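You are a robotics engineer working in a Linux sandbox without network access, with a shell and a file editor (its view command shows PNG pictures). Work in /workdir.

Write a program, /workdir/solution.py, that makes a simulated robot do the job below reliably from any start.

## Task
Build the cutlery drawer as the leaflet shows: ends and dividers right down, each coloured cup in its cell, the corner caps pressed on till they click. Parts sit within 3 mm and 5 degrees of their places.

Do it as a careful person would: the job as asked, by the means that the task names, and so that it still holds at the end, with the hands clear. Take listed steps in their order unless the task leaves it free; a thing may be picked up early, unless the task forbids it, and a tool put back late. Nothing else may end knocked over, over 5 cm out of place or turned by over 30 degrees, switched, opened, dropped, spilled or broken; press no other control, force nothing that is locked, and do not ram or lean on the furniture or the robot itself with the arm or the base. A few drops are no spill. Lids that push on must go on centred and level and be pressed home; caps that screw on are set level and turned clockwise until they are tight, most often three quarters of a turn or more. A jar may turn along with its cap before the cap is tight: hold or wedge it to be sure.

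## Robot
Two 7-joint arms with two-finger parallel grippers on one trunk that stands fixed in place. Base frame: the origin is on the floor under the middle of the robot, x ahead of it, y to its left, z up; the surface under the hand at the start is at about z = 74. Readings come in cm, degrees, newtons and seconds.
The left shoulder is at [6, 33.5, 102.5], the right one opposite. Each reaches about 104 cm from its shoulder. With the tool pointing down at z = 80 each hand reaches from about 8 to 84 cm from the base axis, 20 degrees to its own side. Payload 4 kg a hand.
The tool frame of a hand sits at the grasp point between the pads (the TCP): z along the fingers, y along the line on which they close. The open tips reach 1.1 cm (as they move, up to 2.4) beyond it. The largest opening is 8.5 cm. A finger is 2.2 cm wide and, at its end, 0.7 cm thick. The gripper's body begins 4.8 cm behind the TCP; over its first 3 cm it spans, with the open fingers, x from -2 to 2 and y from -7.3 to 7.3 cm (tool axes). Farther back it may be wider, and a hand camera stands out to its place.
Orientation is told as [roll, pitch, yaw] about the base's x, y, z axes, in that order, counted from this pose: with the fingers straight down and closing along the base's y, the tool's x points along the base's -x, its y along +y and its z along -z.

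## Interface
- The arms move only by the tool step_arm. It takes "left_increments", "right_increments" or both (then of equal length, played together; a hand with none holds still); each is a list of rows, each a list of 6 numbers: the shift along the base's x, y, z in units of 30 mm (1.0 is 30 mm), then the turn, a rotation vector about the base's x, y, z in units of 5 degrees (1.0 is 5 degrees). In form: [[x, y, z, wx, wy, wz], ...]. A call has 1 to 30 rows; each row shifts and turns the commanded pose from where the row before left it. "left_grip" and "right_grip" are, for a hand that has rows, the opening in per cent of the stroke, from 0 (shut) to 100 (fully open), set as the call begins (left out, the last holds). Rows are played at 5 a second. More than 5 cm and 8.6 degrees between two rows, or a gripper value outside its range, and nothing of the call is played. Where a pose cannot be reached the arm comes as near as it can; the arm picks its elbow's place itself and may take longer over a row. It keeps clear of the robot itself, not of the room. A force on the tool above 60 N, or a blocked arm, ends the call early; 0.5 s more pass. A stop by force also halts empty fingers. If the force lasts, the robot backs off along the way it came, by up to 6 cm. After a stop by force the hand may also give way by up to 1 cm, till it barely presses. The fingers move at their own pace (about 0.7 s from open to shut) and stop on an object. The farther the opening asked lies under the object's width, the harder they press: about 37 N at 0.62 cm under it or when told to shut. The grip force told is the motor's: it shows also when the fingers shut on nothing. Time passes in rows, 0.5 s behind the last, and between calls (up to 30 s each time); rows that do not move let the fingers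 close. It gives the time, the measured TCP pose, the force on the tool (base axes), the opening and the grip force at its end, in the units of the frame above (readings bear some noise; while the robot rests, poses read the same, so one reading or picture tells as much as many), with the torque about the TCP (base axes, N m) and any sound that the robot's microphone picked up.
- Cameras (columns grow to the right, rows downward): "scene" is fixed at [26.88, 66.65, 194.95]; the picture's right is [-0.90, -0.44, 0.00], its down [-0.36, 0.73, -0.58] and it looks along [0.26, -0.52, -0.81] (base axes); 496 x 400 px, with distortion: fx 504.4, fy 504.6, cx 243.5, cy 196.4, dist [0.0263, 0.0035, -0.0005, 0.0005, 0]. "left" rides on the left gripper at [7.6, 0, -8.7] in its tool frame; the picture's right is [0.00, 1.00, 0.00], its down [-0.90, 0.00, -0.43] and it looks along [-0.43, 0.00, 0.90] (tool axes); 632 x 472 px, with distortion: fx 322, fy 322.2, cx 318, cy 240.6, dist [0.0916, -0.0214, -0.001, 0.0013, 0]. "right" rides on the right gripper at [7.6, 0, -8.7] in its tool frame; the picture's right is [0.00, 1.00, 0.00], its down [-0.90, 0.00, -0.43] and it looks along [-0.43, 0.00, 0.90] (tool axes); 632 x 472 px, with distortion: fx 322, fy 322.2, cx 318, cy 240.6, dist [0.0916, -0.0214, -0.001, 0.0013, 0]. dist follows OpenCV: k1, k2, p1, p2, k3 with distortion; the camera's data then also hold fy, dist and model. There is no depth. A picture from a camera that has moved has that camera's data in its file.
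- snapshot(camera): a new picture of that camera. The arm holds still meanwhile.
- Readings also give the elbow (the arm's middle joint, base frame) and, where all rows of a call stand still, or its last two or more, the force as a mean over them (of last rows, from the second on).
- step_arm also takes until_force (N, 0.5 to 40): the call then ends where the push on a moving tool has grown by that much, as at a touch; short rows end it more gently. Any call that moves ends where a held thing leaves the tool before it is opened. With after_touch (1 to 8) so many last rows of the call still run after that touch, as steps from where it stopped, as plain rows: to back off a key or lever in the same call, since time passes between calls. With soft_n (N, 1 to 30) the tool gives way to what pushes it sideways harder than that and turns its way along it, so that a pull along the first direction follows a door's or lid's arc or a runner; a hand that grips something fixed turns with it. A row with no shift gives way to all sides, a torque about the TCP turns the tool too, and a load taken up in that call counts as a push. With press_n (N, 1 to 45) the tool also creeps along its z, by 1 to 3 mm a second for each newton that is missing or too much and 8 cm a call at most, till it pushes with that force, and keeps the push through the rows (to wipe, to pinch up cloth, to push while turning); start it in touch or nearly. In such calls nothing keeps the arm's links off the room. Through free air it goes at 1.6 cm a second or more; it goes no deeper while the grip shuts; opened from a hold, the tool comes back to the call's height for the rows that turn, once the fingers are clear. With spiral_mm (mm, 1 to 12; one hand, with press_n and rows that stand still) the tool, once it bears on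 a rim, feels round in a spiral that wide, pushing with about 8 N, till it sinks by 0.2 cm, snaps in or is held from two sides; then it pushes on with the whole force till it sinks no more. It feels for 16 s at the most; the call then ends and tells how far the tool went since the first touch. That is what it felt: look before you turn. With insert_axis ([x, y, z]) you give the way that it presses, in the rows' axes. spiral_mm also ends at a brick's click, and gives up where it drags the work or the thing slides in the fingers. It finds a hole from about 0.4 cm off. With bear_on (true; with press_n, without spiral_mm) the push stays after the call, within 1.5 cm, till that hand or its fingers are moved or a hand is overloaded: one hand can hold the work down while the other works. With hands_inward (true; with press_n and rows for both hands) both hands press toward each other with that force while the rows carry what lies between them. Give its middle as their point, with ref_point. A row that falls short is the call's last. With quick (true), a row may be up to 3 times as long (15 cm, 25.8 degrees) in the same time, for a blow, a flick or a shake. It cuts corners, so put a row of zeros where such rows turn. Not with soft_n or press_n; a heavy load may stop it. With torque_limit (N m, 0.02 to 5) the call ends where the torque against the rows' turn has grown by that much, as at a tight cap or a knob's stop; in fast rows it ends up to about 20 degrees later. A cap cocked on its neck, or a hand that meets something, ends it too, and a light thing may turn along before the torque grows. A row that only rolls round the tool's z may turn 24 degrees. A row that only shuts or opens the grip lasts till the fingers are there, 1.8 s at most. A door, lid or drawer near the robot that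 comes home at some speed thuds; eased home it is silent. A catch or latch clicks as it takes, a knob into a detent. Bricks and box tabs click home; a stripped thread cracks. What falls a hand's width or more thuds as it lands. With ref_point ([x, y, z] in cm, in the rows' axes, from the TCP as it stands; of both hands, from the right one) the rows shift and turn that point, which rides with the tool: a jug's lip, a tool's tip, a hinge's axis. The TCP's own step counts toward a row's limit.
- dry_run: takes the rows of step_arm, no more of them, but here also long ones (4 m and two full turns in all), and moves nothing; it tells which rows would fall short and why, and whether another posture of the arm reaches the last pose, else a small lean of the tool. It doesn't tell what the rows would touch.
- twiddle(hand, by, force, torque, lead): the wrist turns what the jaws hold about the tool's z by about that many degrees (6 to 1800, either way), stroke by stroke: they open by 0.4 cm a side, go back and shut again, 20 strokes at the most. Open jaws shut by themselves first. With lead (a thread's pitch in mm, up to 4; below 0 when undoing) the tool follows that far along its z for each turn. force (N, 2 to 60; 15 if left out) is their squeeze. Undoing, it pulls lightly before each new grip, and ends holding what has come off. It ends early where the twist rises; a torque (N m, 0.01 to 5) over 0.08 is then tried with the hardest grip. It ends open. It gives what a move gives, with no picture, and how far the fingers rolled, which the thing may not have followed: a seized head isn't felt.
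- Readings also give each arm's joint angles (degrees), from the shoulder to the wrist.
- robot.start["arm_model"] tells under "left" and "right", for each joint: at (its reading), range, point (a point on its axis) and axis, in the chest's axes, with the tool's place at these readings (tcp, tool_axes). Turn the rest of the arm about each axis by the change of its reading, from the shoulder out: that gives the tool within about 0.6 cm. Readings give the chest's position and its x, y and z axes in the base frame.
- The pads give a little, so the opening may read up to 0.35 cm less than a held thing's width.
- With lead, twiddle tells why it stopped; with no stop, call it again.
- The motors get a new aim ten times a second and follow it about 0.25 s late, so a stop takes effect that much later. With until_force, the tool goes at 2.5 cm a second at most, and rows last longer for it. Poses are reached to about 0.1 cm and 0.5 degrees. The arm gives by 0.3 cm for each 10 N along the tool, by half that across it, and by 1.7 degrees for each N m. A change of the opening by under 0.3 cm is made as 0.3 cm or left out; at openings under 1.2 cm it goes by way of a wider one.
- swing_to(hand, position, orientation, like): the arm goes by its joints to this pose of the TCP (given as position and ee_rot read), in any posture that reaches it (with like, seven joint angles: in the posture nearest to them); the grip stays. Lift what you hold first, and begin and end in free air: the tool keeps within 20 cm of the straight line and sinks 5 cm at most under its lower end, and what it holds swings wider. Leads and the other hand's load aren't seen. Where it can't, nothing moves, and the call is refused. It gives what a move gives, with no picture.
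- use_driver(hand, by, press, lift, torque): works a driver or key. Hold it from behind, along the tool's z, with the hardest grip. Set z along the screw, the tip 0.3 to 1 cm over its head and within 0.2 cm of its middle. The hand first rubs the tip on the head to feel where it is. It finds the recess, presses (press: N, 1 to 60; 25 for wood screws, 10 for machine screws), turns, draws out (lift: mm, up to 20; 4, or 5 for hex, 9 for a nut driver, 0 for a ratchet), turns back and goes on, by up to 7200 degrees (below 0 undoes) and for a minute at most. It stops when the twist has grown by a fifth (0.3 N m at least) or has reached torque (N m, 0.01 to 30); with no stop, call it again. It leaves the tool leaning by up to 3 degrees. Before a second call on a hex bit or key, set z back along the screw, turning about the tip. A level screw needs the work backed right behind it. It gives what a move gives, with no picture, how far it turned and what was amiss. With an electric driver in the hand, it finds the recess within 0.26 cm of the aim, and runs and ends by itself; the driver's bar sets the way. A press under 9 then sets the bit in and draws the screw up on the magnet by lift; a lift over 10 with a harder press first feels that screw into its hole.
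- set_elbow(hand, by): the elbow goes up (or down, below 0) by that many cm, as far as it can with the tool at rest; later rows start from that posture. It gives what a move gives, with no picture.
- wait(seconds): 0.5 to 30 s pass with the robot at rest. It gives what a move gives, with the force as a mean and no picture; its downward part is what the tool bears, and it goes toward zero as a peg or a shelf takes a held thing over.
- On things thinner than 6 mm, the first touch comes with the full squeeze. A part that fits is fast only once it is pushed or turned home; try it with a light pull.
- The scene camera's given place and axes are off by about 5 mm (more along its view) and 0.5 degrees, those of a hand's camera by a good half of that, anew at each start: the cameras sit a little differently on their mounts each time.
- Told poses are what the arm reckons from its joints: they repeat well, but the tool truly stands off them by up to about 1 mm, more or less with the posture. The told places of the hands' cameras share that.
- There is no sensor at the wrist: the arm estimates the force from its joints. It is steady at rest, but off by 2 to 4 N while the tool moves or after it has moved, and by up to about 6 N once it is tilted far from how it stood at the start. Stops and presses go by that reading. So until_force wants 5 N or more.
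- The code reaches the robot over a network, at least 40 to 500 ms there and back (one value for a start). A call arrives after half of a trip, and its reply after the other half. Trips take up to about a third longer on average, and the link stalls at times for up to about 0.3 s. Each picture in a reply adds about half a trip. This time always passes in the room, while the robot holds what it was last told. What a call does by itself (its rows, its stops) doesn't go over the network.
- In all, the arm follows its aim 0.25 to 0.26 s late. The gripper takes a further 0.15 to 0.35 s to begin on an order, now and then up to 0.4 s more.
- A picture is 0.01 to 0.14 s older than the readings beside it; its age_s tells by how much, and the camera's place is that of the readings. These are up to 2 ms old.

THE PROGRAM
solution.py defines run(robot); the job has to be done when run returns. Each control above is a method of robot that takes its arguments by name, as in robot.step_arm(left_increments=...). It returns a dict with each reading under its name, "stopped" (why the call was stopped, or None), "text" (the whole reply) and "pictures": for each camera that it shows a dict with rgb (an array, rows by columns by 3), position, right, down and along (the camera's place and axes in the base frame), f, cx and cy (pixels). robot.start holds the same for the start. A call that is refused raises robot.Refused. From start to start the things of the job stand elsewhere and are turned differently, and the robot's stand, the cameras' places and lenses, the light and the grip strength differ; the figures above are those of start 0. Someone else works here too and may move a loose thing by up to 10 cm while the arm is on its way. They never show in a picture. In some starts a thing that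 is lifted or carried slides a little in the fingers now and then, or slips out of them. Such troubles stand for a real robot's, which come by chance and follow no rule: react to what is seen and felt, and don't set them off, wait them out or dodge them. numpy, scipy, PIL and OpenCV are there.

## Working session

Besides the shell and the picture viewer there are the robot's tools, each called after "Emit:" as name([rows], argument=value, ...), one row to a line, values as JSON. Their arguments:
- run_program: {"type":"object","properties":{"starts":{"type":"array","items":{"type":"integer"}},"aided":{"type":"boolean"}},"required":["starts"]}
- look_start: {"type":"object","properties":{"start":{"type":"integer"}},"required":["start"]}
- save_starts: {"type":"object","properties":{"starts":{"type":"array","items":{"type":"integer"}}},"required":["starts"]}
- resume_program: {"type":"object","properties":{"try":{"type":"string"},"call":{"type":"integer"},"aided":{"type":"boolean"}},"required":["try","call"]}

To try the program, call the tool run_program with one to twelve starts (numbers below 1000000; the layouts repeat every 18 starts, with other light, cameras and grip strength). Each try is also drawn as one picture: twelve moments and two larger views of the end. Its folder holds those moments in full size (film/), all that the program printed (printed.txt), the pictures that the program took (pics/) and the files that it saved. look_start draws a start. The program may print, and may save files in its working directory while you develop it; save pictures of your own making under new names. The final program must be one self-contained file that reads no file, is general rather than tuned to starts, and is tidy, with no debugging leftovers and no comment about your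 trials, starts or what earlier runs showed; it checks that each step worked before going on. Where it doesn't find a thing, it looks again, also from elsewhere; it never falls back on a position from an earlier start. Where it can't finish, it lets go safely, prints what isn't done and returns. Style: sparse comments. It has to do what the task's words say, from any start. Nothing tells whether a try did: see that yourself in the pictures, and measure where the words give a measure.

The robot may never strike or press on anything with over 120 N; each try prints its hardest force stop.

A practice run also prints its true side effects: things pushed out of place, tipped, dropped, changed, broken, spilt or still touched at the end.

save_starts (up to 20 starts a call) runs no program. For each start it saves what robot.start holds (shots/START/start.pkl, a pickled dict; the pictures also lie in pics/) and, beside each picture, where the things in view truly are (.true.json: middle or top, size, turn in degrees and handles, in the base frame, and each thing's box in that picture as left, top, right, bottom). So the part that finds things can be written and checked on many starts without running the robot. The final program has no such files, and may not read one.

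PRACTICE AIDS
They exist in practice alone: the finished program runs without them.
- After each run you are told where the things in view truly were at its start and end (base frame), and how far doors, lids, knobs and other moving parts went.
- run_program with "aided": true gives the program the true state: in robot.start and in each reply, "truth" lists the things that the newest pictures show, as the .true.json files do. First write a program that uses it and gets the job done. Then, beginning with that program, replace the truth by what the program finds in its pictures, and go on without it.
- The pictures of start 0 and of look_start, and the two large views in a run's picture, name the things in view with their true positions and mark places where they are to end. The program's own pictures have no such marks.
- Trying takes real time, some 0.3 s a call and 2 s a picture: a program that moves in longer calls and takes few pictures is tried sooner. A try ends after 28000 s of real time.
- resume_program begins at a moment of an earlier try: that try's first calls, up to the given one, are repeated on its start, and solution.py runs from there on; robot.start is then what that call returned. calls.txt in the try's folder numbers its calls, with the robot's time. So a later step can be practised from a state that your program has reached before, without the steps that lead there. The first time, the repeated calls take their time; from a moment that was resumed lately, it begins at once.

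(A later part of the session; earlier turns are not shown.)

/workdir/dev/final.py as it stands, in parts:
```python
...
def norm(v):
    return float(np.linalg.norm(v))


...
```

Emit:
run_program(starts=[161,162,163,164,165,166,167,168,169,170,171,172])

```text
start 161: the program ran to its end; ended at 1481 s after 595 calls; force stops 0; side effects: none; picture: runs/066_start161/film.png
truly, at the start (base frame, cm): drawer shell middle [67.8, -16.2, 78.1], turned -89.0 degrees; drawer back middle [65.3, -40.8, 77.3], turned -88.0 degrees; cutlery drawer front middle [68.1, 13.3, 78.6], turned 103.0 degrees; cross divider middle [67.0, -51.3, 77.2], turned 34.0 degrees; long divider middle [43.9, -17.5, 77.2], turned -76.0 degrees; cross divider middle [69.5, -55.0, 77.2], turned 34.0 degrees; long divider middle [48.2, -16.5, 77.2], turned -76.0 degrees; drawer cup middle [62.0, 26.3, 77.3], turned -93.0 degrees; drawer cup middle [85.8, 19.8, 77.3], turned -95.0 degrees; drawer cup middle [46.1, 26.5, 77.3], turned 70.0 degrees; corner cap middle [51.8, 8.8, 74.6], turned 17.0 degrees; corner cap middle [40.1, 12.3, 74.6], turned -133.0 degrees; corner cap middle [54.3, -44.7, 74.6], turned 9.0 degrees; corner cap middle [47.4, -61.0, 74.6], turned 126.0 degrees; long stand middle [46.1, -17.0, 75.0], turned -76.0 degrees; short stand middle [68.2, -53.2, 75.0], turned 34.0 degrees
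truly, at the end (base frame, cm): drawer shell middle [67.8, -16.4, 78.1], turned -89.0 degrees; drawer back middle [68.0, -35.0, 78.1], turned 91.0 degrees; cutlery drawer front middle [67.5, 5.1, 79.4], turned -89.0 degrees; cross divider middle [68.0, -28.3, 77.5], turned 1.0 degrees; long divider middle [64.6, -16.4, 77.5], turned -89.0 degrees; cross divider middle [67.9, -21.9, 77.5], turned 1.0 degrees; long divider middle [71.0, -16.3, 77.5], turned -89.0 degrees; drawer cup middle [61.6, -31.5, 78.1], turned -89.0 degrees; drawer cup middle [67.9, -31.5, 78.1], turned 1.0 degrees; drawer cup middle [74.4, -31.3, 78.1], turned 0.0 degrees; corner cap middle [77.7, 2.4, 82.2], turned 121.0 degrees; corner cap middle [57.5, 2.1, 82.2], turned -166.0 degrees; corner cap middle [78.1, -34.8, 82.2], turned -47.0 degrees; corner cap middle [57.9, -35.1, 82.2], turned 76.0 degrees; long stand middle [46.0, -17.0, 75.0], turned -76.0 degrees
Trying again with the red cup: the red cup is not where it was.

start 162: the program ran to its end; ended at 1367 s after 585 calls; force stops 0; side effects: none; picture: runs/066_start162/film.png
truly, at the start (base frame, cm): drawer shell middle [71.0, -10.9, 78.1], turned -90.0 degrees; drawer back middle [77.4, -36.9, 77.3], turned -92.0 degrees; cutlery drawer front middle [67.7, 18.6, 78.6], turned -112.0 degrees; cross divider middle [66.5, -46.3, 77.2], turned -25.0 degrees; long divider middle [49.7, -13.0, 77.2], turned -100.0 degrees; cross divider middle [64.6, -50.4, 77.2], turned -25.0 degrees; long divider middle [54.1, -13.7, 77.2], turned -100.0 degrees; drawer cup middle [64.6, 35.4, 77.3], turned -90.0 degrees; drawer cup middle [82.0, 32.3, 77.3], turned -98.0 degrees; drawer cup middle [54.3,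 32.4, 77.3], turned -111.0 degrees; corner cap middle [47.8, 15.5, 74.6], turned 176.0 degrees; corner cap middle [50.1, 10.3, 74.6], turned 159.0 degrees; corner cap middle [57.3, -35.9, 74.6], turned 12.0 degrees; corner cap middle [45.1, -41.8, 74.6], turned 98.0 degrees; long stand middle [51.9, -13.4, 75.0], turned -100.0 degrees; short stand middle [65.5, -48.3, 75.0], turned -25.0 degrees
truly, at the end (base frame, cm): drawer shell middle [71.0, -11.0, 78.1], turned -90.0 degrees; drawer back middle [70.9, -29.7, 78.1], turned 90.0 degrees; cutlery drawer front middle [71.2, 10.4, 79.4], turned -90.0 degrees; cross divider middle [71.0, -16.6, 77.5], turned 0.0 degrees; long divider middle [67.8, -11.1, 77.5], turned -90.0 degrees; cross divider middle [70.9, -23.0, 77.5], turned 0.0 degrees; long divider middle [74.2, -11.1, 77.5], turned -90.0 degrees; drawer cup middle [64.5, -26.2, 78.1], turned 90.0 degrees; drawer cup middle [70.9, -26.1, 78.1], turned 0.0 degrees; drawer cup middle [77.4, -26.2, 78.1], turned 180.0 degrees; corner cap middle [61.1, 7.6, 82.2], turned 165.0 degrees; corner cap middle [81.3, 7.5, 82.2], turned 178.0 degrees; corner cap middle [81.0, -29.7, 82.2], turned -67.0 degrees; corner cap middle [60.8, -29.6, 82.2], turned 153.0 degrees; long stand middle [51.9, -13.4, 75.0], turned -100.0 degrees
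Trying again with a cross divider: the cross divider slipped out.

start 163: the program ran to its end; ended at 1408 s after 753 calls; force stops 0; side effects: none; picture: runs/066_start163/film.png
truly, at the start (base frame, cm): drawer shell middle [65.5, -2.0, 78.1], turned -85.0 degrees; drawer back middle [63.0, -25.5, 77.3], turned -90.0 degrees; cutlery drawer front middle [65.1, 29.1, 78.6], turned -104.0 degrees; cross divider middle [66.8, -33.2, 77.2], turned -27.0 degrees; long divider middle [42.1, 8.0, 77.2], turned -98.0 degrees; cross divider middle [64.8, -37.2, 77.2], turned -27.0 degrees; long divider middle [46.6, 7.3, 77.2], turned -98.0 degrees; drawer cup middle [62.9, 45.5, 77.3], turned 87.0 degrees; drawer cup middle [76.6, 41.2, 77.3], turned -85.0 degrees; drawer cup middle [49.1, 45.8, 77.3], turned 88.0 degrees; corner cap middle [55.3, 43.0, 74.6], turned -141.0 degrees; corner cap middle [42.8, 30.6, 74.6], turned -2.0 degrees; corner cap middle [40.9, -18.5, 74.6], turned -166.0 degrees; corner cap middle [45.7, -30.5, 74.6], turned -28.0 degrees; short stand middle [65.8, -35.2, 75.0], turned -27.0 degrees; long stand middle [44.3, 7.6, 75.0], turned -98.0 degrees
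truly, at the end (base frame, cm): drawer shell middle [65.3, -1.9, 78.1], turned -84.0 degrees; drawer back middle [67.1, -20.4, 78.1], turned 96.0 degrees; cutlery drawer front middle [63.3, 19.5, 79.4], turned -84.0 degrees; cross divider middle [65.9, -7.3, 77.5], turned -175.0 degrees; long divider middle [68.5, -1.6, 77.6], turned -84.0 degrees; cross divider middle [66.5, -13.7, 77.5], turned 5.0 degrees; long divider middle [62.1, -2.1, 77.5], turned -84.0 degrees; drawer cup middle [60.4, -17.5, 78.1], turned -85.0 degrees; drawer cup middle [66.9, -16.8, 78.1], turned -84.0 degrees; drawer cup middle [73.2, -16.2, 78.1], turned 5.0 degrees; corner cap middle [73.6, 17.6, 82.2], turned -85.0 degrees; corner cap middle [53.5, 15.7, 82.2], turned 117.0 degrees; corner cap middle [57.1, -21.3, 82.2], turned 168.0 degrees; corner cap middle [77.2, -19.4, 82.2], turned -107.0 degrees; long stand middle [44.3, 7.6, 75.0], turned -98.0 degrees; short stand middle [65.8, -35.2, 75.0], turned -27.0 degrees
Trying again with a cross divider: the cross divider slipped out.

start 164: the program ran to its end; ended at 1463 s after 562 calls; force stops 0; side effects: none; picture: runs/066_start164/film.png
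truly, at the start (base frame, cm): drawer shell middle [60.2, -8.2, 78.1], turned -106.0 degrees; drawer back middle [65.4, -35.2, 77.3], turned -81.0 degrees; cutlery drawer front middle [53.8, 21.1, 78.6], turned -82.0 degrees; cross divider middle [62.2, -45.1, 77.2], turned 8.0 degrees; long divider middle [34.9, -12.0, 77.2], turned -91.0 degrees; cross divider middle [62.8, -49.6, 77.2], turned 8.0 degrees; long divider middle [39.4, -12.1, 77.2], turned -91.0 degrees; drawer cup middle [54.8, 37.6, 77.3], turned -61.0 degrees; drawer cup middle [80.6, 21.3, 77.3], turned 152.0 degrees; drawer cup middle [39.3, 36.7, 77.3], turned 90.0 degrees; corner cap middle [37.3, 20.9, 74.6], turned 54.0 degrees; corner cap middle [35.5, 12.2, 74.6], turned -118.0 degrees; corner cap middle [50.2, -40.2, 74.6], turned -77.0 degrees; corner cap middle [38.7, -51.4, 74.6], turned -78.0 degrees; short stand middle [62.5, -47.3, 75.0], turned 8.0 degrees; long stand middle [37.2, -12.0, 75.0], turned -91.0 degrees
truly, at the end (base frame, cm): drawer shell middle [60.4, -8.3, 78.1], turned -106.0 degrees; drawer back middle [55.3, -26.2, 78.1], turned 74.0 degrees; cutlery drawer front middle [66.4, 12.4, 79.4], turned -106.0 degrees; cross divider middle [57.2, -19.7, 77.6], turned -16.0 degrees; long divider middle [57.3, -7.4, 77.5], turned -106.0 degrees; cross divider middle [58.9, -13.6, 77.5], turned -16.0 degrees; long divider middle [63.5, -9.2, 77.5], turned -106.0 degrees; drawer cup middle [50.1, -20.9, 78.1], turned -16.0 degrees; drawer cup middle [56.3, -22.7, 78.1], turned 164.0 degrees; drawer cup middle [62.4, -24.5, 78.1], turned 74.0 degrees; corner cap middle [55.9, 12.4, 82.2], turned -11.0 degrees; corner cap middle [75.3, 6.8, 82.2], turned -28.0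 degrees; corner cap middle [65.0, -28.9, 82.2], turned 127.0 degrees; corner cap middle [45.6, -23.4, 82.2], turned 108.0 degrees; long stand middle [37.2, -12.0, 75.0], turned -91.0 degrees
Trying again with the front: the front is not where it was.

start 165: the program ran to its end; ended at 1320 s after 529 calls; force stops 0; side effects: none; picture: runs/066_start165/film.png
truly, at the start (base frame, cm): drawer shell middle [62.3, -11.9, 78.1], turned 78.0 degrees; drawer back middle [58.0, -35.5, 77.3], turned -90.0 degrees; cutlery drawer front middle [60.9, 21.9, 78.6], turned -85.0 degrees; cross divider middle [61.7, -44.2, 77.2], turned 33.0 degrees; long divider middle [37.8, -9.7, 77.2], turned -89.0 degrees; cross divider middle [64.1, -48.0, 77.2], turned 33.0 degrees; long divider middle [42.3, -9.7, 77.2], turned -89.0 degrees; drawer cup middle [60.1, 31.8, 77.3], turned -93.0 degrees; drawer cup middle [82.7, 31.7, 77.3], turned 141.0 degrees; drawer cup middle [45.0, 38.0, 77.3], turned 21.0 degrees; corner cap middle [36.6, 25.8, 74.6], turned -119.0 degrees; corner cap middle [59.1, 13.8, 74.6], turned 84.0 degrees; corner cap middle [50.4, -43.9, 74.6], turned 48.0 degrees; corner cap middle [35.7, -34.4, 74.6], turned -23.0 degrees; short stand middle [62.9, -46.1, 75.0], turned 33.0 degrees; long stand middle [40.1, -9.7, 75.0], turned -89.0 degrees
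truly, at the end (base frame, cm): drawer shell middle [62.3, -11.8, 78.1], turned 78.0 degrees; drawer back middle [66.1, 6.4, 78.1], turned -102.0 degrees; cutlery drawer front middle [57.9, -32.9, 79.4], turned 78.0 degrees; cross divider middle [63.4, -6.4, 77.5], turned -12.0 degrees; long divider middle [65.4, -12.5, 77.6], turned 78.0 degrees; cross divider middle [64.7, -0.2, 77.5], turned -12.0 degrees; long divider middle [59.1, -11.2, 77.5], turned 78.0 degrees; drawer cup middle [71.5, 1.6, 78.1], turned 169.0 degrees; drawer cup middle [65.4, 2.9, 78.1], turned 167.0 degrees; drawer cup middle [59.1, 4.2, 78.1], turned 78.0 degrees; corner cap middle [76.0, 4.3, 82.2], turned 154.0 degrees; corner cap middle [56.2, 8.4, 82.2], turned -28.0 degrees; corner cap middle [48.6, -28.0, 82.2], turned 17.0 degrees; corner cap middle [68.4, -32.1, 82.2], turned -121.0 degrees; long stand middle [40.1, -9.7, 75.0], turned -89.0 degrees
Trying again with the front: the front is not where it was.

start 166: the program ran to its end; ended at 1408 s after 592 calls; force stops 0; side effects: none; picture: runs/066_start166/film.png
truly, at the start (base frame, cm): drawer shell middle [61.2, -15.0, 78.1], turned 79.0 degrees; drawer back middle [61.8, -42.8, 77.3], turned -92.0 degrees; cutlery drawer front middle [60.1, 14.1, 78.6], turned -97.0 degrees; cross divider middle [57.7, -50.6, 77.2], turned 14.0 degrees; long divider middle [35.3, -17.5, 77.2], turned -91.0 degrees; cross divider middle [58.8, -55.0, 77.2], turned 14.0 degrees; long divider middle [39.8, -17.6, 77.2], turned -91.0 degrees; drawer cup middle [55.6, 26.6, 77.3], turned -21.0 degrees; drawer cup middle [74.6, 29.9, 77.3], turned -129.0 degrees; drawer cup middle [41.8, 21.8, 77.3],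 turned -101.0 degrees; corner cap middle [39.6, 13.8, 74.6], turned -29.0 degrees; corner cap middle [33.4, 4.0, 74.6], turned 59.0 degrees; corner cap middle [45.4, -40.6, 74.6], turned -69.0 degrees; corner cap middle [36.8, -42.2, 74.6], turned 135.0 degrees; short stand middle [58.2, -52.8, 75.0], turned 14.0 degrees; long stand middle [37.5, -17.5, 75.0], turned -91.0 degrees
truly, at the end (base frame, cm): drawer shell middle [61.3, -15.0, 78.1], turned 79.0 degrees; drawer back middle [65.0, 3.3, 78.1], turned -101.0 degrees; cutlery drawer front middle [57.0, -36.1, 79.4], turned 79.0 degrees; cross divider middle [63.6, -3.3, 77.5], turned -11.0 degrees; long divider middle [64.4, -15.6, 77.5], turned 79.0 degrees; cross divider middle [62.4, -9.6, 77.5], turned -11.0 degrees; long divider middle [58.1, -14.4, 77.5], turned 79.0 degrees; drawer cup middle [70.5, -1.5, 78.1], turned -102.0 degrees; drawer cup middle [64.3, -0.3, 78.1], turned -101.0 degrees; drawer cup middle [58.0, 1.1, 78.1], turned -13.0 degrees; corner cap middle [55.1, 5.2, 82.2], turned -57.0 degrees; corner cap middle [74.9, 1.3, 82.2], turned -37.0 degrees; corner cap middle [47.7, -31.2, 82.2], turned -157.0 degrees; corner cap middle [67.5, -35.2, 82.2], turned 48.0 degrees; long stand middle [37.5, -17.5, 75.0], turned -91.0 degrees
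Trying again with the teal cup: the teal cup slipped out.
Trying again with the teal cup: the teal cup slipped out.
Trying again with the red cup: the red cup has slid too far in the fingers.

start 167: the program ran to its end; ended at 1455 s after 599 calls; force stops 0; side effects: none; picture: runs/066_start167/film.png
truly, at the start (base frame, cm): drawer shell middle [51.9, -4.3, 78.1], turned 87.0 degrees; drawer back middle [53.8, -28.4, 77.3], turned -93.0 degrees; cutlery drawer front middle [62.7, 25.9, 78.6], turned -89.0 degrees; cross divider middle [60.1, -35.7, 77.2], turned 11.0 degrees; long divider middle [30.5, -10.7, 77.2], turned -87.0 degrees; cross divider middle [61.0, -40.1, 77.2], turned 11.0 degrees; long divider middle [35.0, -10.4, 77.2], turned -87.0 degrees; drawer cup middle [43.5, 27.4, 77.3], turned -83.0 degrees; drawer cup middle [71.0, 39.4, 77.3], turned 180.0 degrees; drawer cup middle [41.9, 37.3, 77.3], turned -159.0 degrees; corner cap middle [31.4, 31.3, 74.6], turned -89.0 degrees; corner cap middle [31.2, 19.3, 74.6], turned -110.0 degrees; corner cap middle [38.8, -40.1, 74.6], turned 100.0 degrees; corner cap middle [43.6, -54.8, 74.6], turned -60.0 degrees; short stand middle [60.5, -37.9, 75.0], turned 11.0 degrees; long stand middle [32.7, -10.6, 75.0], turned -87.0 degrees
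truly, at the end (base frame, cm): drawer shell middle [52.0, -4.4, 78.1], turned 87.0 degrees; drawer back middle [52.9, 14.2, 78.1], turned -93.0 degrees; cutlery drawer front middle [50.8, -25.9, 79.4], turned 87.0 degrees; cross divider middle [52.6, 7.5, 77.5], turned -3.0 degrees; long divider middle [55.1, -4.6, 77.5], turned 87.0 degrees; cross divider middle [52.2, 1.1, 77.5], turned -3.0 degrees; long divider middle [48.8, -4.2, 77.5], turned 87.0 degrees; drawer cup middle [59.1, 10.4, 78.1], turned 176.0 degrees; drawer cup middle [52.7, 10.7, 78.1], turned -2.0 degrees; drawer cup middle [46.4, 11.0, 78.1], turned -93.0 degrees; corner cap middle [63.0, 13.7, 82.2], turned 50.0 degrees; corner cap middle [42.8, 14.7, 82.2], turned 68.0 degrees; corner cap middle [40.9, -22.4, 82.2], turned -163.0 degrees; corner cap middle [61.1, -23.5, 82.2], turned -83.0 degrees; long stand middle [32.7, -10.6, 75.0], turned -87.0 degrees
Trying again with the yellow cup: the yellow cup has slid too far in the fingers.

start 168: the program ran to its end; ended at 1283 s after 601 calls; force stops 0; side effects: none; picture: runs/066_start168/film.png
truly, at the start (base frame, cm): drawer shell middle [68.0, 4.1, 78.1], turned -90.0 degrees; drawer back middle [69.0, -23.0, 77.3], turned -78.0 degrees; cutlery drawer front middle [74.5, 30.8, 78.6], turned 88.0 degrees; cross divider middle [60.9, -33.5, 77.2], turned -5.0 degrees; long divider middle [47.7, -7.3, 77.2], turned -91.0 degrees; cross divider middle [60.5, -37.9, 77.2], turned -5.0 degrees; long divider middle [52.2, -7.4, 77.2], turned -91.0 degrees; drawer cup middle [64.0, 40.5, 77.3], turned 156.0 degrees; drawer cup middle [80.9, 41.3, 77.3], turned -137.0 degrees; drawer cup middle [51.7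, 38.8, 77.3], turned -169.0 degrees; corner cap middle [45.3, 33.3, 74.6], turned -23.0 degrees; corner cap middle [57.6, 31.2, 74.6], turned 51.0 degrees; corner cap middle [43.3, -27.5, 74.6], turned 171.0 degrees; corner cap middle [46.9, -32.8, 74.6], turned 178.0 degrees; long stand middle [49.9, -7.4, 75.0], turned -91.0 degrees; short stand middle [60.7, -35.7, 75.0], turned -5.0 degrees
truly, at the end (base frame, cm): drawer shell middle [68.0, 4.2, 78.1], turned -89.0 degrees; drawer back middle [68.3, -14.4, 78.1], turned 91.0 degrees; cutlery drawer front middle [67.8, 25.7, 79.4], turned -89.0 degrees; cross divider middle [68.2, -7.7, 77.5], turned 1.0 degrees; long divider middle [71.2, 4.2, 77.5], turned -89.0 degrees; cross divider middle [68.1, -1.3, 77.5], turned 1.0 degrees; long divider middle [64.9, 4.2, 77.5], turned -89.0 degrees; drawer cup middle [61.9, -10.9, 78.1], turned 91.0 degrees; drawer cup middle [68.2, -10.8, 78.1], turned -179.0 degrees; drawer cup middle [74.7, -10.8, 78.1], turned -89.0 degrees; corner cap middle [57.7, 22.7, 82.2], turned -75.0 degrees; corner cap middle [77.9, 22.9, 82.2], turned 18.0 degrees; corner cap middle [58.1, -14.5, 82.2], turned 161.0 degrees; corner cap middle [78.3, -14.3, 82.2], turned -81.0 degrees; long stand middle [49.9, -7.4, 75.0], turned -91.0 degrees

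start 169: the program ran to its end; ended at 1350 s after 539 calls; force stops 0; side effects: none; picture: runs/066_start169/film.png
truly, at the start (base frame, cm): drawer shell middle [57.3, -0.1, 78.1], turned -103.0 degrees; drawer back middle [63.7, -27.2, 77.3], turned -101.0 degrees; cutlery drawer front middle [46.9, 33.9, 78.6], turned -90.0 degrees; cross divider middle [64.3, -33.9, 77.2], turned 8.0 degrees; long divider middle [33.8, -7.2, 77.2], turned -86.0 degrees; cross divider middle [65.0, -38.4, 77.2], turned 8.0 degrees; long divider middle [38.3, -6.9, 77.2], turned -86.0 degrees; drawer cup middle [55.5, 43.1, 77.3], turned -102.0 degrees; drawer cup middle [77.9, 39.3, 77.3], turned -10.0 degrees; drawer cup middle [36.0, 47.9, 77.3], turned 94.0 degrees; corner cap middle [30.0, 20.8, 74.6], turned 134.0 degrees; corner cap middle [43.5, 26.2, 74.6], turned -106.0 degrees; corner cap middle [28.0, -18.9, 74.6], turned -137.0 degrees; corner cap middle [36.6, -31.6, 74.6], turned 127.0 degrees; short stand middle [64.7, -36.2, 75.0], turned 8.0 degrees; long stand middle [36.0, -7.1, 75.0], turned -86.0 degrees
truly, at the end (base frame, cm): drawer shell middle [57.3, 0.0, 78.1], turned -103.0 degrees; drawer back middle [53.2, -18.2, 78.1], turned 77.0 degrees; cutlery drawer front middle [61.9, 21.0, 79.4], turned -103.0 degrees; cross divider middle [56.1, -5.4, 77.5], turned -13.0 degrees; long divider middle [60.4, -0.7, 77.5], turned -103.0 degrees; cross divider middle [54.7, -11.6, 77.5], turned -13.0 degrees; long divider middle [54.1, 0.7, 77.5], turned -103.0 degrees; drawer cup middle [47.7, -13.3, 78.1], turned 77.0 degrees; drawer cup middle [53.9, -14.8, 78.1], turned -12.0 degrees; drawer cup middle [60.3, -16.2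, 78.1], turned -13.0 degrees; corner cap middle [51.5, 20.3, 82.2], turned 71.0 degrees; corner cap middle [71.2, 15.9, 82.2], turned 32.0 degrees; corner cap middle [43.4, -16.0, 82.2], turned 91.0 degrees; corner cap middle [63.1, -20.4, 82.2], turned 86.0 degrees; long stand middle [36.1, -7.1, 75.0], turned -86.0 degrees
Trying again with a corner cap: the corner cap is not where it was.

start 170: the program ran to its end; ended at 1225 s after 540 calls; force stops 0; side effects: none; picture: runs/066_start170/film.png
truly, at the start (base frame, cm): drawer shell middle [57.1, -8.0, 78.1], turned -92.0 degrees; drawer back middle [54.9, -33.3, 77.3], turned -92.0 degrees; cutlery drawer front middle [56.1, 21.2, 78.6], turned -104.0 degrees; cross divider middle [58.4, -38.4, 77.2], turned -8.0 degrees; long divider middle [33.3, -5.5, 77.2], turned -92.0 degrees; cross divider middle [57.8, -42.9, 77.2], turned -8.0 degrees; long divider middle [37.8, -5.7, 77.2], turned -92.0 degrees; drawer cup middle [50.1, 44.7, 77.3], turned 117.0 degrees; drawer cup middle [61.6, 33.1, 77.3], turned -82.0 degrees; drawer cup middle [40.6, 33.9, 77.3], turned -116.0 degrees; corner cap middle [40.4, 23.8, 74.6], turned -152.0 degrees; corner cap middle [30.2, 19.7, 74.6], turned 170.0 degrees; corner cap middle [34.1, -34.6, 74.6], turned 43.0 degrees; corner cap middle [41.6, -43.6, 74.6], turned -22.0 degrees; long stand middle [35.6, -5.6, 75.0], turned -92.0 degrees; short stand middle [58.1, -40.7, 75.0], turned -8.0 degrees
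truly, at the end (base frame, cm): drawer shell middle [57.1, -8.1, 78.1], turned -92.0 degrees; drawer back middle [56.5, -26.7, 78.1], turned 88.0 degrees; cutlery drawer front middle [57.8, 13.4, 79.4], turned -92.0 degrees; cross divider middle [56.7, -20.0, 77.5], turned -2.0 degrees; long divider middle [53.9, -8.0, 77.5], turned -92.0 degrees; cross divider middle [56.9, -13.6, 77.5], turned -2.0 degrees; long divider middle [60.3, -8.2, 77.5], turned -92.0 degrees; drawer cup middle [50.2, -22.9, 78.1], turned 88.0 degrees; drawer cup middle [56.6, -23.2, 78.1], turned -93.0 degrees; drawer cup middle [63.1, -23.4, 78.1], turned -92.0 degrees; corner cap middle [67.8, 10.2, 82.2], turned -30.0 degrees; corner cap middle [47.6, 10.8, 82.2], turned -178.0 degrees; corner cap middle [46.4, -26.3, 82.2], turned 110.0 degrees; corner cap middle [66.6, -27.0, 82.2], turned -74.0 degrees; long stand middle [35.6, -5.6, 75.0], turned -92.0 degrees; short stand middle [58.1, -40.7, 75.0], turned -8.0 degrees

start 171: the program ran to its end; ended at 1271 s after 553 calls; force stops 0; side effects: none; picture: runs/066_start171/film.png
truly, at the start (base frame, cm): drawer shell middle [71.9, -1.2, 78.1], turned 100.0 degrees; drawer back middle [72.0, -30.6, 77.3], turned -72.0 degrees; cutlery drawer front middle [63.7, 26.1, 78.6], turned -88.0 degrees; cross divider middle [70.8, -41.1, 77.2], turned -6.0 degrees; long divider middle [49.0, -4.8, 77.2], turned -87.0 degrees; cross divider middle [70.4, -45.6, 77.2], turned -6.0 degrees; long divider middle [53.5, -4.5, 77.2], turned -87.0 degrees; drawer cup middle [81.6, 33.1, 77.3], turned 85.0 degrees; drawer cup middle [68.7, 46.3, 77.3], turned 116.0 degrees; drawer cup middle [59.4, 38.8, 77.3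], turned 131.0 degrees; corner cap middle [49.1, 36.2, 74.6], turned 80.0 degrees; corner cap middle [53.2, 17.0, 74.6], turned 74.0 degrees; corner cap middle [54.9, -38.6, 74.6], turned -105.0 degrees; corner cap middle [46.8, -39.8, 74.6], turned 24.0 degrees; long stand middle [51.2, -4.6, 75.0], turned -87.0 degrees; short stand middle [70.6, -43.4, 75.0], turned -6.0 degrees
truly, at the end (base frame, cm): drawer shell middle [72.0, -1.2, 78.1], turned 100.0 degrees; drawer back middle [68.6, 17.1, 78.1], turned -80.0 degrees; cutlery drawer front middle [75.8, -22.3, 79.4], turned 100.0 degrees; cross divider middle [71.0, 4.2, 77.5], turned 10.0 degrees; long divider middle [68.8, -1.7, 77.5], turned 100.0 degrees; cross divider middle [69.8, 10.5, 77.5], turned 10.0 degrees; long divider middle [75.1, -0.6, 77.5], turned 100.0 degrees; drawer cup middle [75.6, 14.9, 78.1], turned 100.0 degrees; drawer cup middle [69.3, 13.7, 78.1], turned 9.0 degrees; drawer cup middle [62.9, 12.4, 78.1], turned -170.0 degrees; corner cap middle [78.6, 18.9, 82.2], turned -12.0 degrees; corner cap middle [58.7, 15.3, 82.2], turned 115.0 degrees; corner cap middle [65.4, -21.3, 82.2], turned 107.0 degrees; corner cap middle [85.2, -17.7, 82.2], turned -156.0 degrees; long stand middle [51.2, -4.6, 75.0], turned -87.0 degrees

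start 172: the program ran to its end; ended at 1209 s after 549 calls; force stops 0; side effects: none; picture: runs/066_start172/film.png
truly, at the start (base frame, cm): drawer shell middle [67.7, -1.8, 78.1], turned 85.0 degrees; drawer back middle [70.1, -32.0, 77.3], turned -98.0 degrees; cutlery drawer front middle [73.0, 26.5, 78.6], turned 83.0 degrees; cross divider middle [65.3, -39.8, 77.2], turned 3.0 degrees; long divider middle [45.6, -5.3, 77.2], turned -94.0 degrees; cross divider middle [65.6, -44.3, 77.2], turned 3.0 degrees; long divider middle [50.1, -5.5, 77.2], turned -94.0 degrees; drawer cup middle [72.2, 36.2, 77.3], turned -76.0 degrees; drawer cup middle [79.5, 49.1, 77.3], turned 6.0 degrees; drawer cup middle [53.8, 37.5, 77.3], turned -92.0 degrees; corner cap middle [46.8, 16.1, 74.6], turned 4.0 degrees; corner cap middle [49.8, 20.4, 74.6], turned 16.0 degrees; corner cap middle [53.5, -29.5, 74.6], turned 146.0 degrees; corner cap middle [46.9, -26.9, 74.6], turned 55.0 degrees; long stand middle [47.9, -5.4, 75.0], turned -94.0 degrees; short stand middle [65.4, -42.1, 75.0], turned 3.0 degrees
truly, at the end (base frame, cm): drawer shell middle [67.6, -2.1, 78.1], turned 85.0 degrees; drawer back middle [69.3, 16.5, 78.1], turned -95.0 degrees; cutlery drawer front middle [65.6, -23.5, 79.4], turned 85.0 degrees; cross divider middle [68.1, 3.4, 77.5], turned -5.0 degrees; long divider middle [64.4, -1.8, 77.5], turned 85.0 degrees; cross divider middle [68.7, 9.8, 77.5], turned -5.0 degrees; long divider middle [70.7, -2.4, 77.5], turned 85.0 degrees; drawer cup middle [75.4, 12.4, 78.1], turned -95.0 degrees; drawer cup middle [69.1, 13.0, 78.1], turned -5.0 degrees; drawer cup middle [62.6, 13.5, 78.1], turned 175.0 degrees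; corner cap middle [79.4, 15.5, 82.2], turned 89.0 degrees; corner cap middle [59.3, 17.4, 82.2], turned 125.0 degrees; corner cap middle [55.8, -19.7, 82.2], turned 122.0 degrees; corner cap middle [75.9, -21.6, 82.2], turned -111.0 degrees; long stand middle [47.9, -5.4, 75.0], turned -94.0 degrees
Trying again with a corner cap: the corner cap is not where it was.
```

```bash
cd /workdir; ls runs/066_start166; cat runs/066_start166/printed.txt; sed -n 1,5p runs/066_start166/calls.txt | cut -c1-250; grep -c -i "snap\|click" runs/066_start1*/calls.txt; grep -i -c "thud" runs/066_start1*/calls.txt
```

```text
calls.txt
film
film.png
pics
printed.txt
solution.py
Trying again with the teal cup: the teal cup slipped out.
Trying again with the teal cup: the teal cup slipped out.
Trying again with the red cup: the red cup has slid too far in the fingers.
1 0.1 s dry_run
2 3.1 s step_arm
3 3.2 s dry_run
4 5.6 s step_arm
5 5.7 s snapshot
runs/066_start161/calls.txt:201
runs/066_start162/calls.txt:198
runs/066_start163/calls.txt:199
runs/066_start164/calls.txt:196
runs/066_start165/calls.txt:190
runs/066_start166/calls.txt:201
runs/066_start167/calls.txt:185
runs/066_start168/calls.txt:188
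runs/066_start169/calls.txt:191
runs/066_start170/calls.txt:184
runs/066_start171/calls.txt:190
runs/066_start172/calls.txt:193
runs/066_start161/calls.txt:0
runs/066_start162/calls.txt:0
runs/066_start163/calls.txt:0
runs/066_start164/calls.txt:0
runs/066_start165/calls.txt:0
runs/066_start166/calls.txt:0
runs/066_start167/calls.txt:0
runs/066_start168/calls.txt:0
runs/066_start169/calls.txt:0
runs/066_start170/calls.txt:0
runs/066_start171/calls.txt:0
runs/066_start172/calls.txt:0
```

View /workdir/runs/066_start166/film.png

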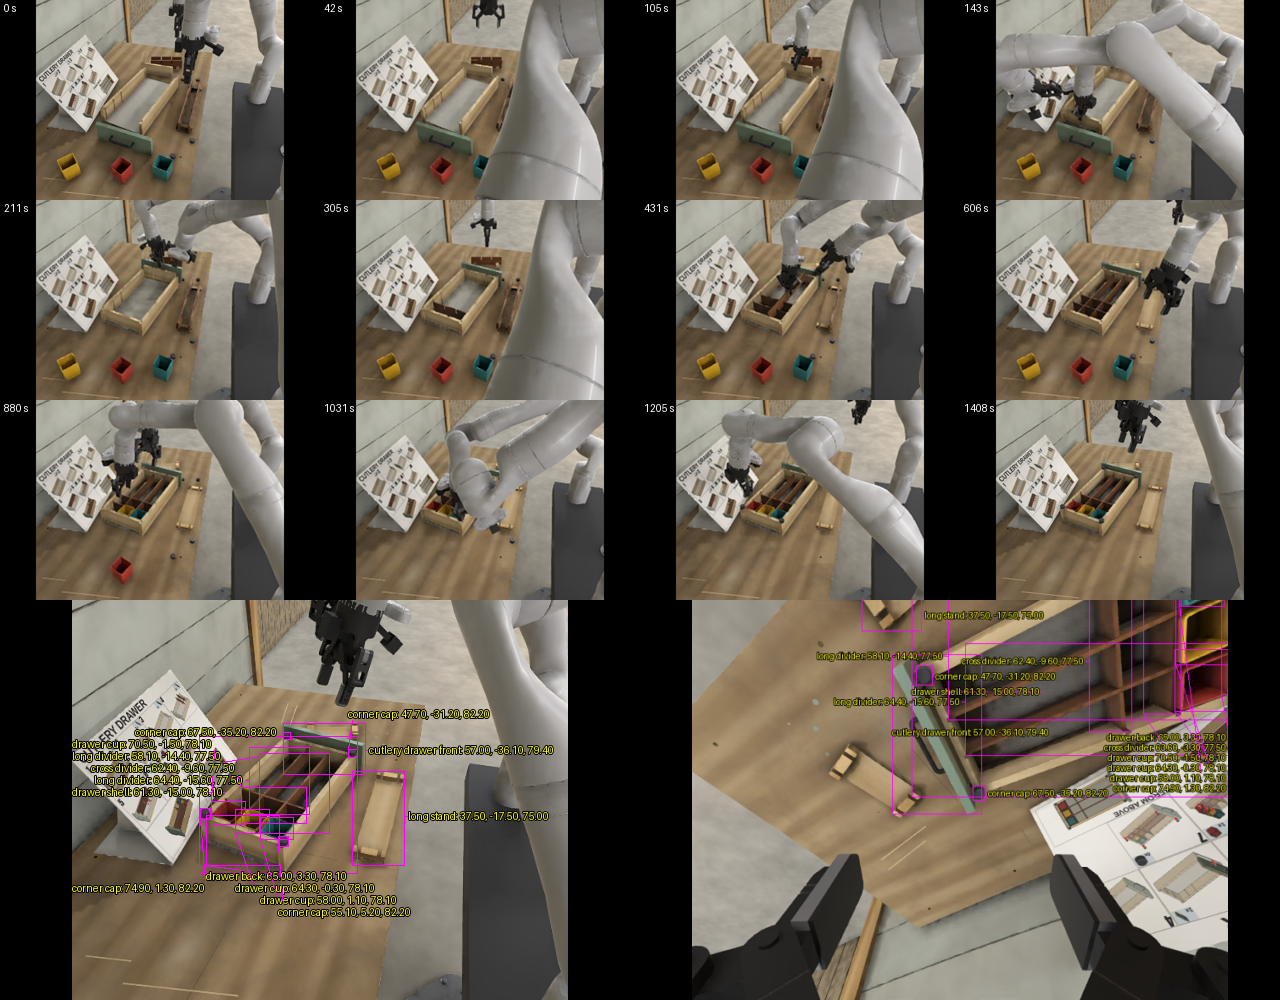

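```bash
cd /workdir/dev; cat > chk.py <<'E'
import numpy as np,sys
# shell x y yaw | back | front | cross cross | long long | red yellow teal | 4 caps
D={161:"67.8 -16.4 -89|68.0 -35.0|67.5 5.1|68.0 -28.3 67.9 -21.9|64.6 -16.4 71.0 -16.3|61.6 -31.5 67.9 -31.5 74.4 -31.3|77.7 2.4 57.5 2.1 78.1 -34.8 57.9 -35.1",
162:"71.0 -11.0 -90|70.9 -29.7|71.2 10.4|71.0 -16.6 70.9 -23.0|67.8 -11.1 74.2 -11.1|64.5 -26.2 70.9 -26.1 77.4 -26.2|61.1 7.6 81.3 7.5 81.0 -29.7 60.8 -29.6",
163:"65.3 -1.9 -84|67.1 -20.4|63.3 19.5|65.9 -7.3 66.5 -13.7|68.5 -1.6 62.1 -2.1|60.4 -17.5 66.9 -16.8 73.2 -16.2|73.6 17.6 53.5 15.7 57.1 -21.3 77.2 -19.4",
164:"60.4 -8.3 -106|55.3 -26.2|66.4 12.4|57.2 -19.7 58.9 -13.6|57.3 -7.4 63.5 -9.2|50.1 -20.9 56.3 -22.7 62.4 -24.5|55.9 12.4 75.3 6.8 65.0 -28.9 45.6 -23.4",
165:"62.3 -11.8 78|66.1 6.4|57.9 -32.9|63.4 -6.4 64.7 -0.2|65.4 -12.5 59.1 -11.2|71.5 1.6 65.4 2.9 59.1 4.2|76.0 4.3 56.2 8.4 48.6 -28.0 68.4 -32.1",
166:"61.3 -15.0 79|65.0 3.3|57.0 -36.1|63.6 -3.3 62.4 -9.6|64.4 -15.6 58.1 -14.4|70.5 -1.5 64.3 -0.3 58.0 1.1|55.1 5.2 74.9 1.3 47.7 -31.2 67.5 -35.2",
167:"52.0 -4.4 87|52.9 14.2|50.8 -25.9|52.6 7.5 52.2 1.1|55.1 -4.6 48.8 -4.2|59.1 10.4 52.7 10.7 46.4 11.0|63.0 13.7 42.8 14.7 40.9 -22.4 61.1 -23.5",
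168:"68.0 4.2 -89|68.3 -14.4|67.8 25.7|68.2 -7.7 68.1 -1.3|71.2 4.2 64.9 4.2|61.9 -10.9 68.2 -10.8 74.7 -10.8|57.7 22.7 77.9 22.9 58.1 -14.5 78.3 -14.3",
169:"57.3 0.0 -103|53.2 -18.2|61.9 21.0|56.1 -5.4 54.7 -11.6|60.4 -0.7 54.1 0.7|47.7 -13.3 53.9 -14.8 60.3 -16.2|51.5 20.3 71.2 15.9 43.4 -16.0 63.1 -20.4",
170:"57.1 -8.1 -92|56.5 -26.7|57.8 13.4|56.7 -20.0 56.9 -13.6|53.9 -8.0 60.3 -8.2|50.2 -22.9 56.6 -23.2 63.1 -23.4|67.8 10.2 47.6 10.8 46.4 -26.3 66.6 -27.0",
171:"72.0 -1.2 100|68.6 17.1|75.8 -22.3|71.0 4.2 69.8 10.5|68.8 -1.7 75.1 -0.6|75.6 14.9 69.3 13.7 62.9 12.4|78.6 18.9 58.7 15.3 65.4 -21.3 85.2 -17.7",
172:"67.6 -2.1 85|69.3 16.5|65.6 -23.5|68.1 3.4 68.7 9.8|64.4 -1.8 70.7 -2.4|75.4 12.4 69.1 13.0 62.6 13.5|79.4 15.5 59.3 17.4 55.8 -19.7 75.9 -21.6"}
S=[[(18.6,0)],[(-21.5,0)],[(5.5,0),(11.9,0)],[(0,3.2),(0,-3.2)],None,[(x,y) for x in(18.6,-18.6) for y in(10.1,-10.1)]]
for k,s in D.items():
    g=[np.array(p.split(),float) for p in s.split('|')]
    best=None
    for yaw in g[0][2]+np.linspace(-.5,.5,21):
        c,n=np.cos(np.radians(yaw)),np.sin(np.radians(yaw)); R=np.array([[c,-n],[n,c]])
        e=[]
        for pts,seats in zip(g[1:],S):
            L=(pts.reshape(-1,2)-g[0][:2])@R
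            e.append(np.linalg.norm(L-np.array([(15.1,-6.4),(15.1,0),(15.1,6.4)]),axis=1).max() if seats is None else np.linalg.norm(L[:,None]-np.array(seats),axis=2).min(1).max())
        if best is None or e[-1]<best[-1]: best=e
    print(k,np.round(best,2))
E
python3 chk.py
```

```text
161 [0.04 0.02 0.04 0.06 0.11 0.08]
162 [0.11 0.1  0.11 0.13 0.15 0.1 ]
163 [0.02 0.1  0.1  0.11 0.18 0.1 ]
164 [0.05 0.07 0.1  0.03 0.14 0.08]
165 [0.02 0.05 0.06 0.08 0.16 0.07]
166 [0.07 0.07 0.05 0.07 0.11 0.06]
167 [0.06 0.1  0.08 0.1  0.08 0.08]
168 [0.11 0.03 0.08 0.11 0.16 0.01]
169 [0.06 0.09 0.03 0.08 0.12 0.06]
170 [0.02 0.02 0.02 0.01 0.1  0.06]
171 [0.09 0.06 0.08 0.09 0.17 0.05]
172 [0.1  0.02 0.06 0.09 0.1  0.03]
```

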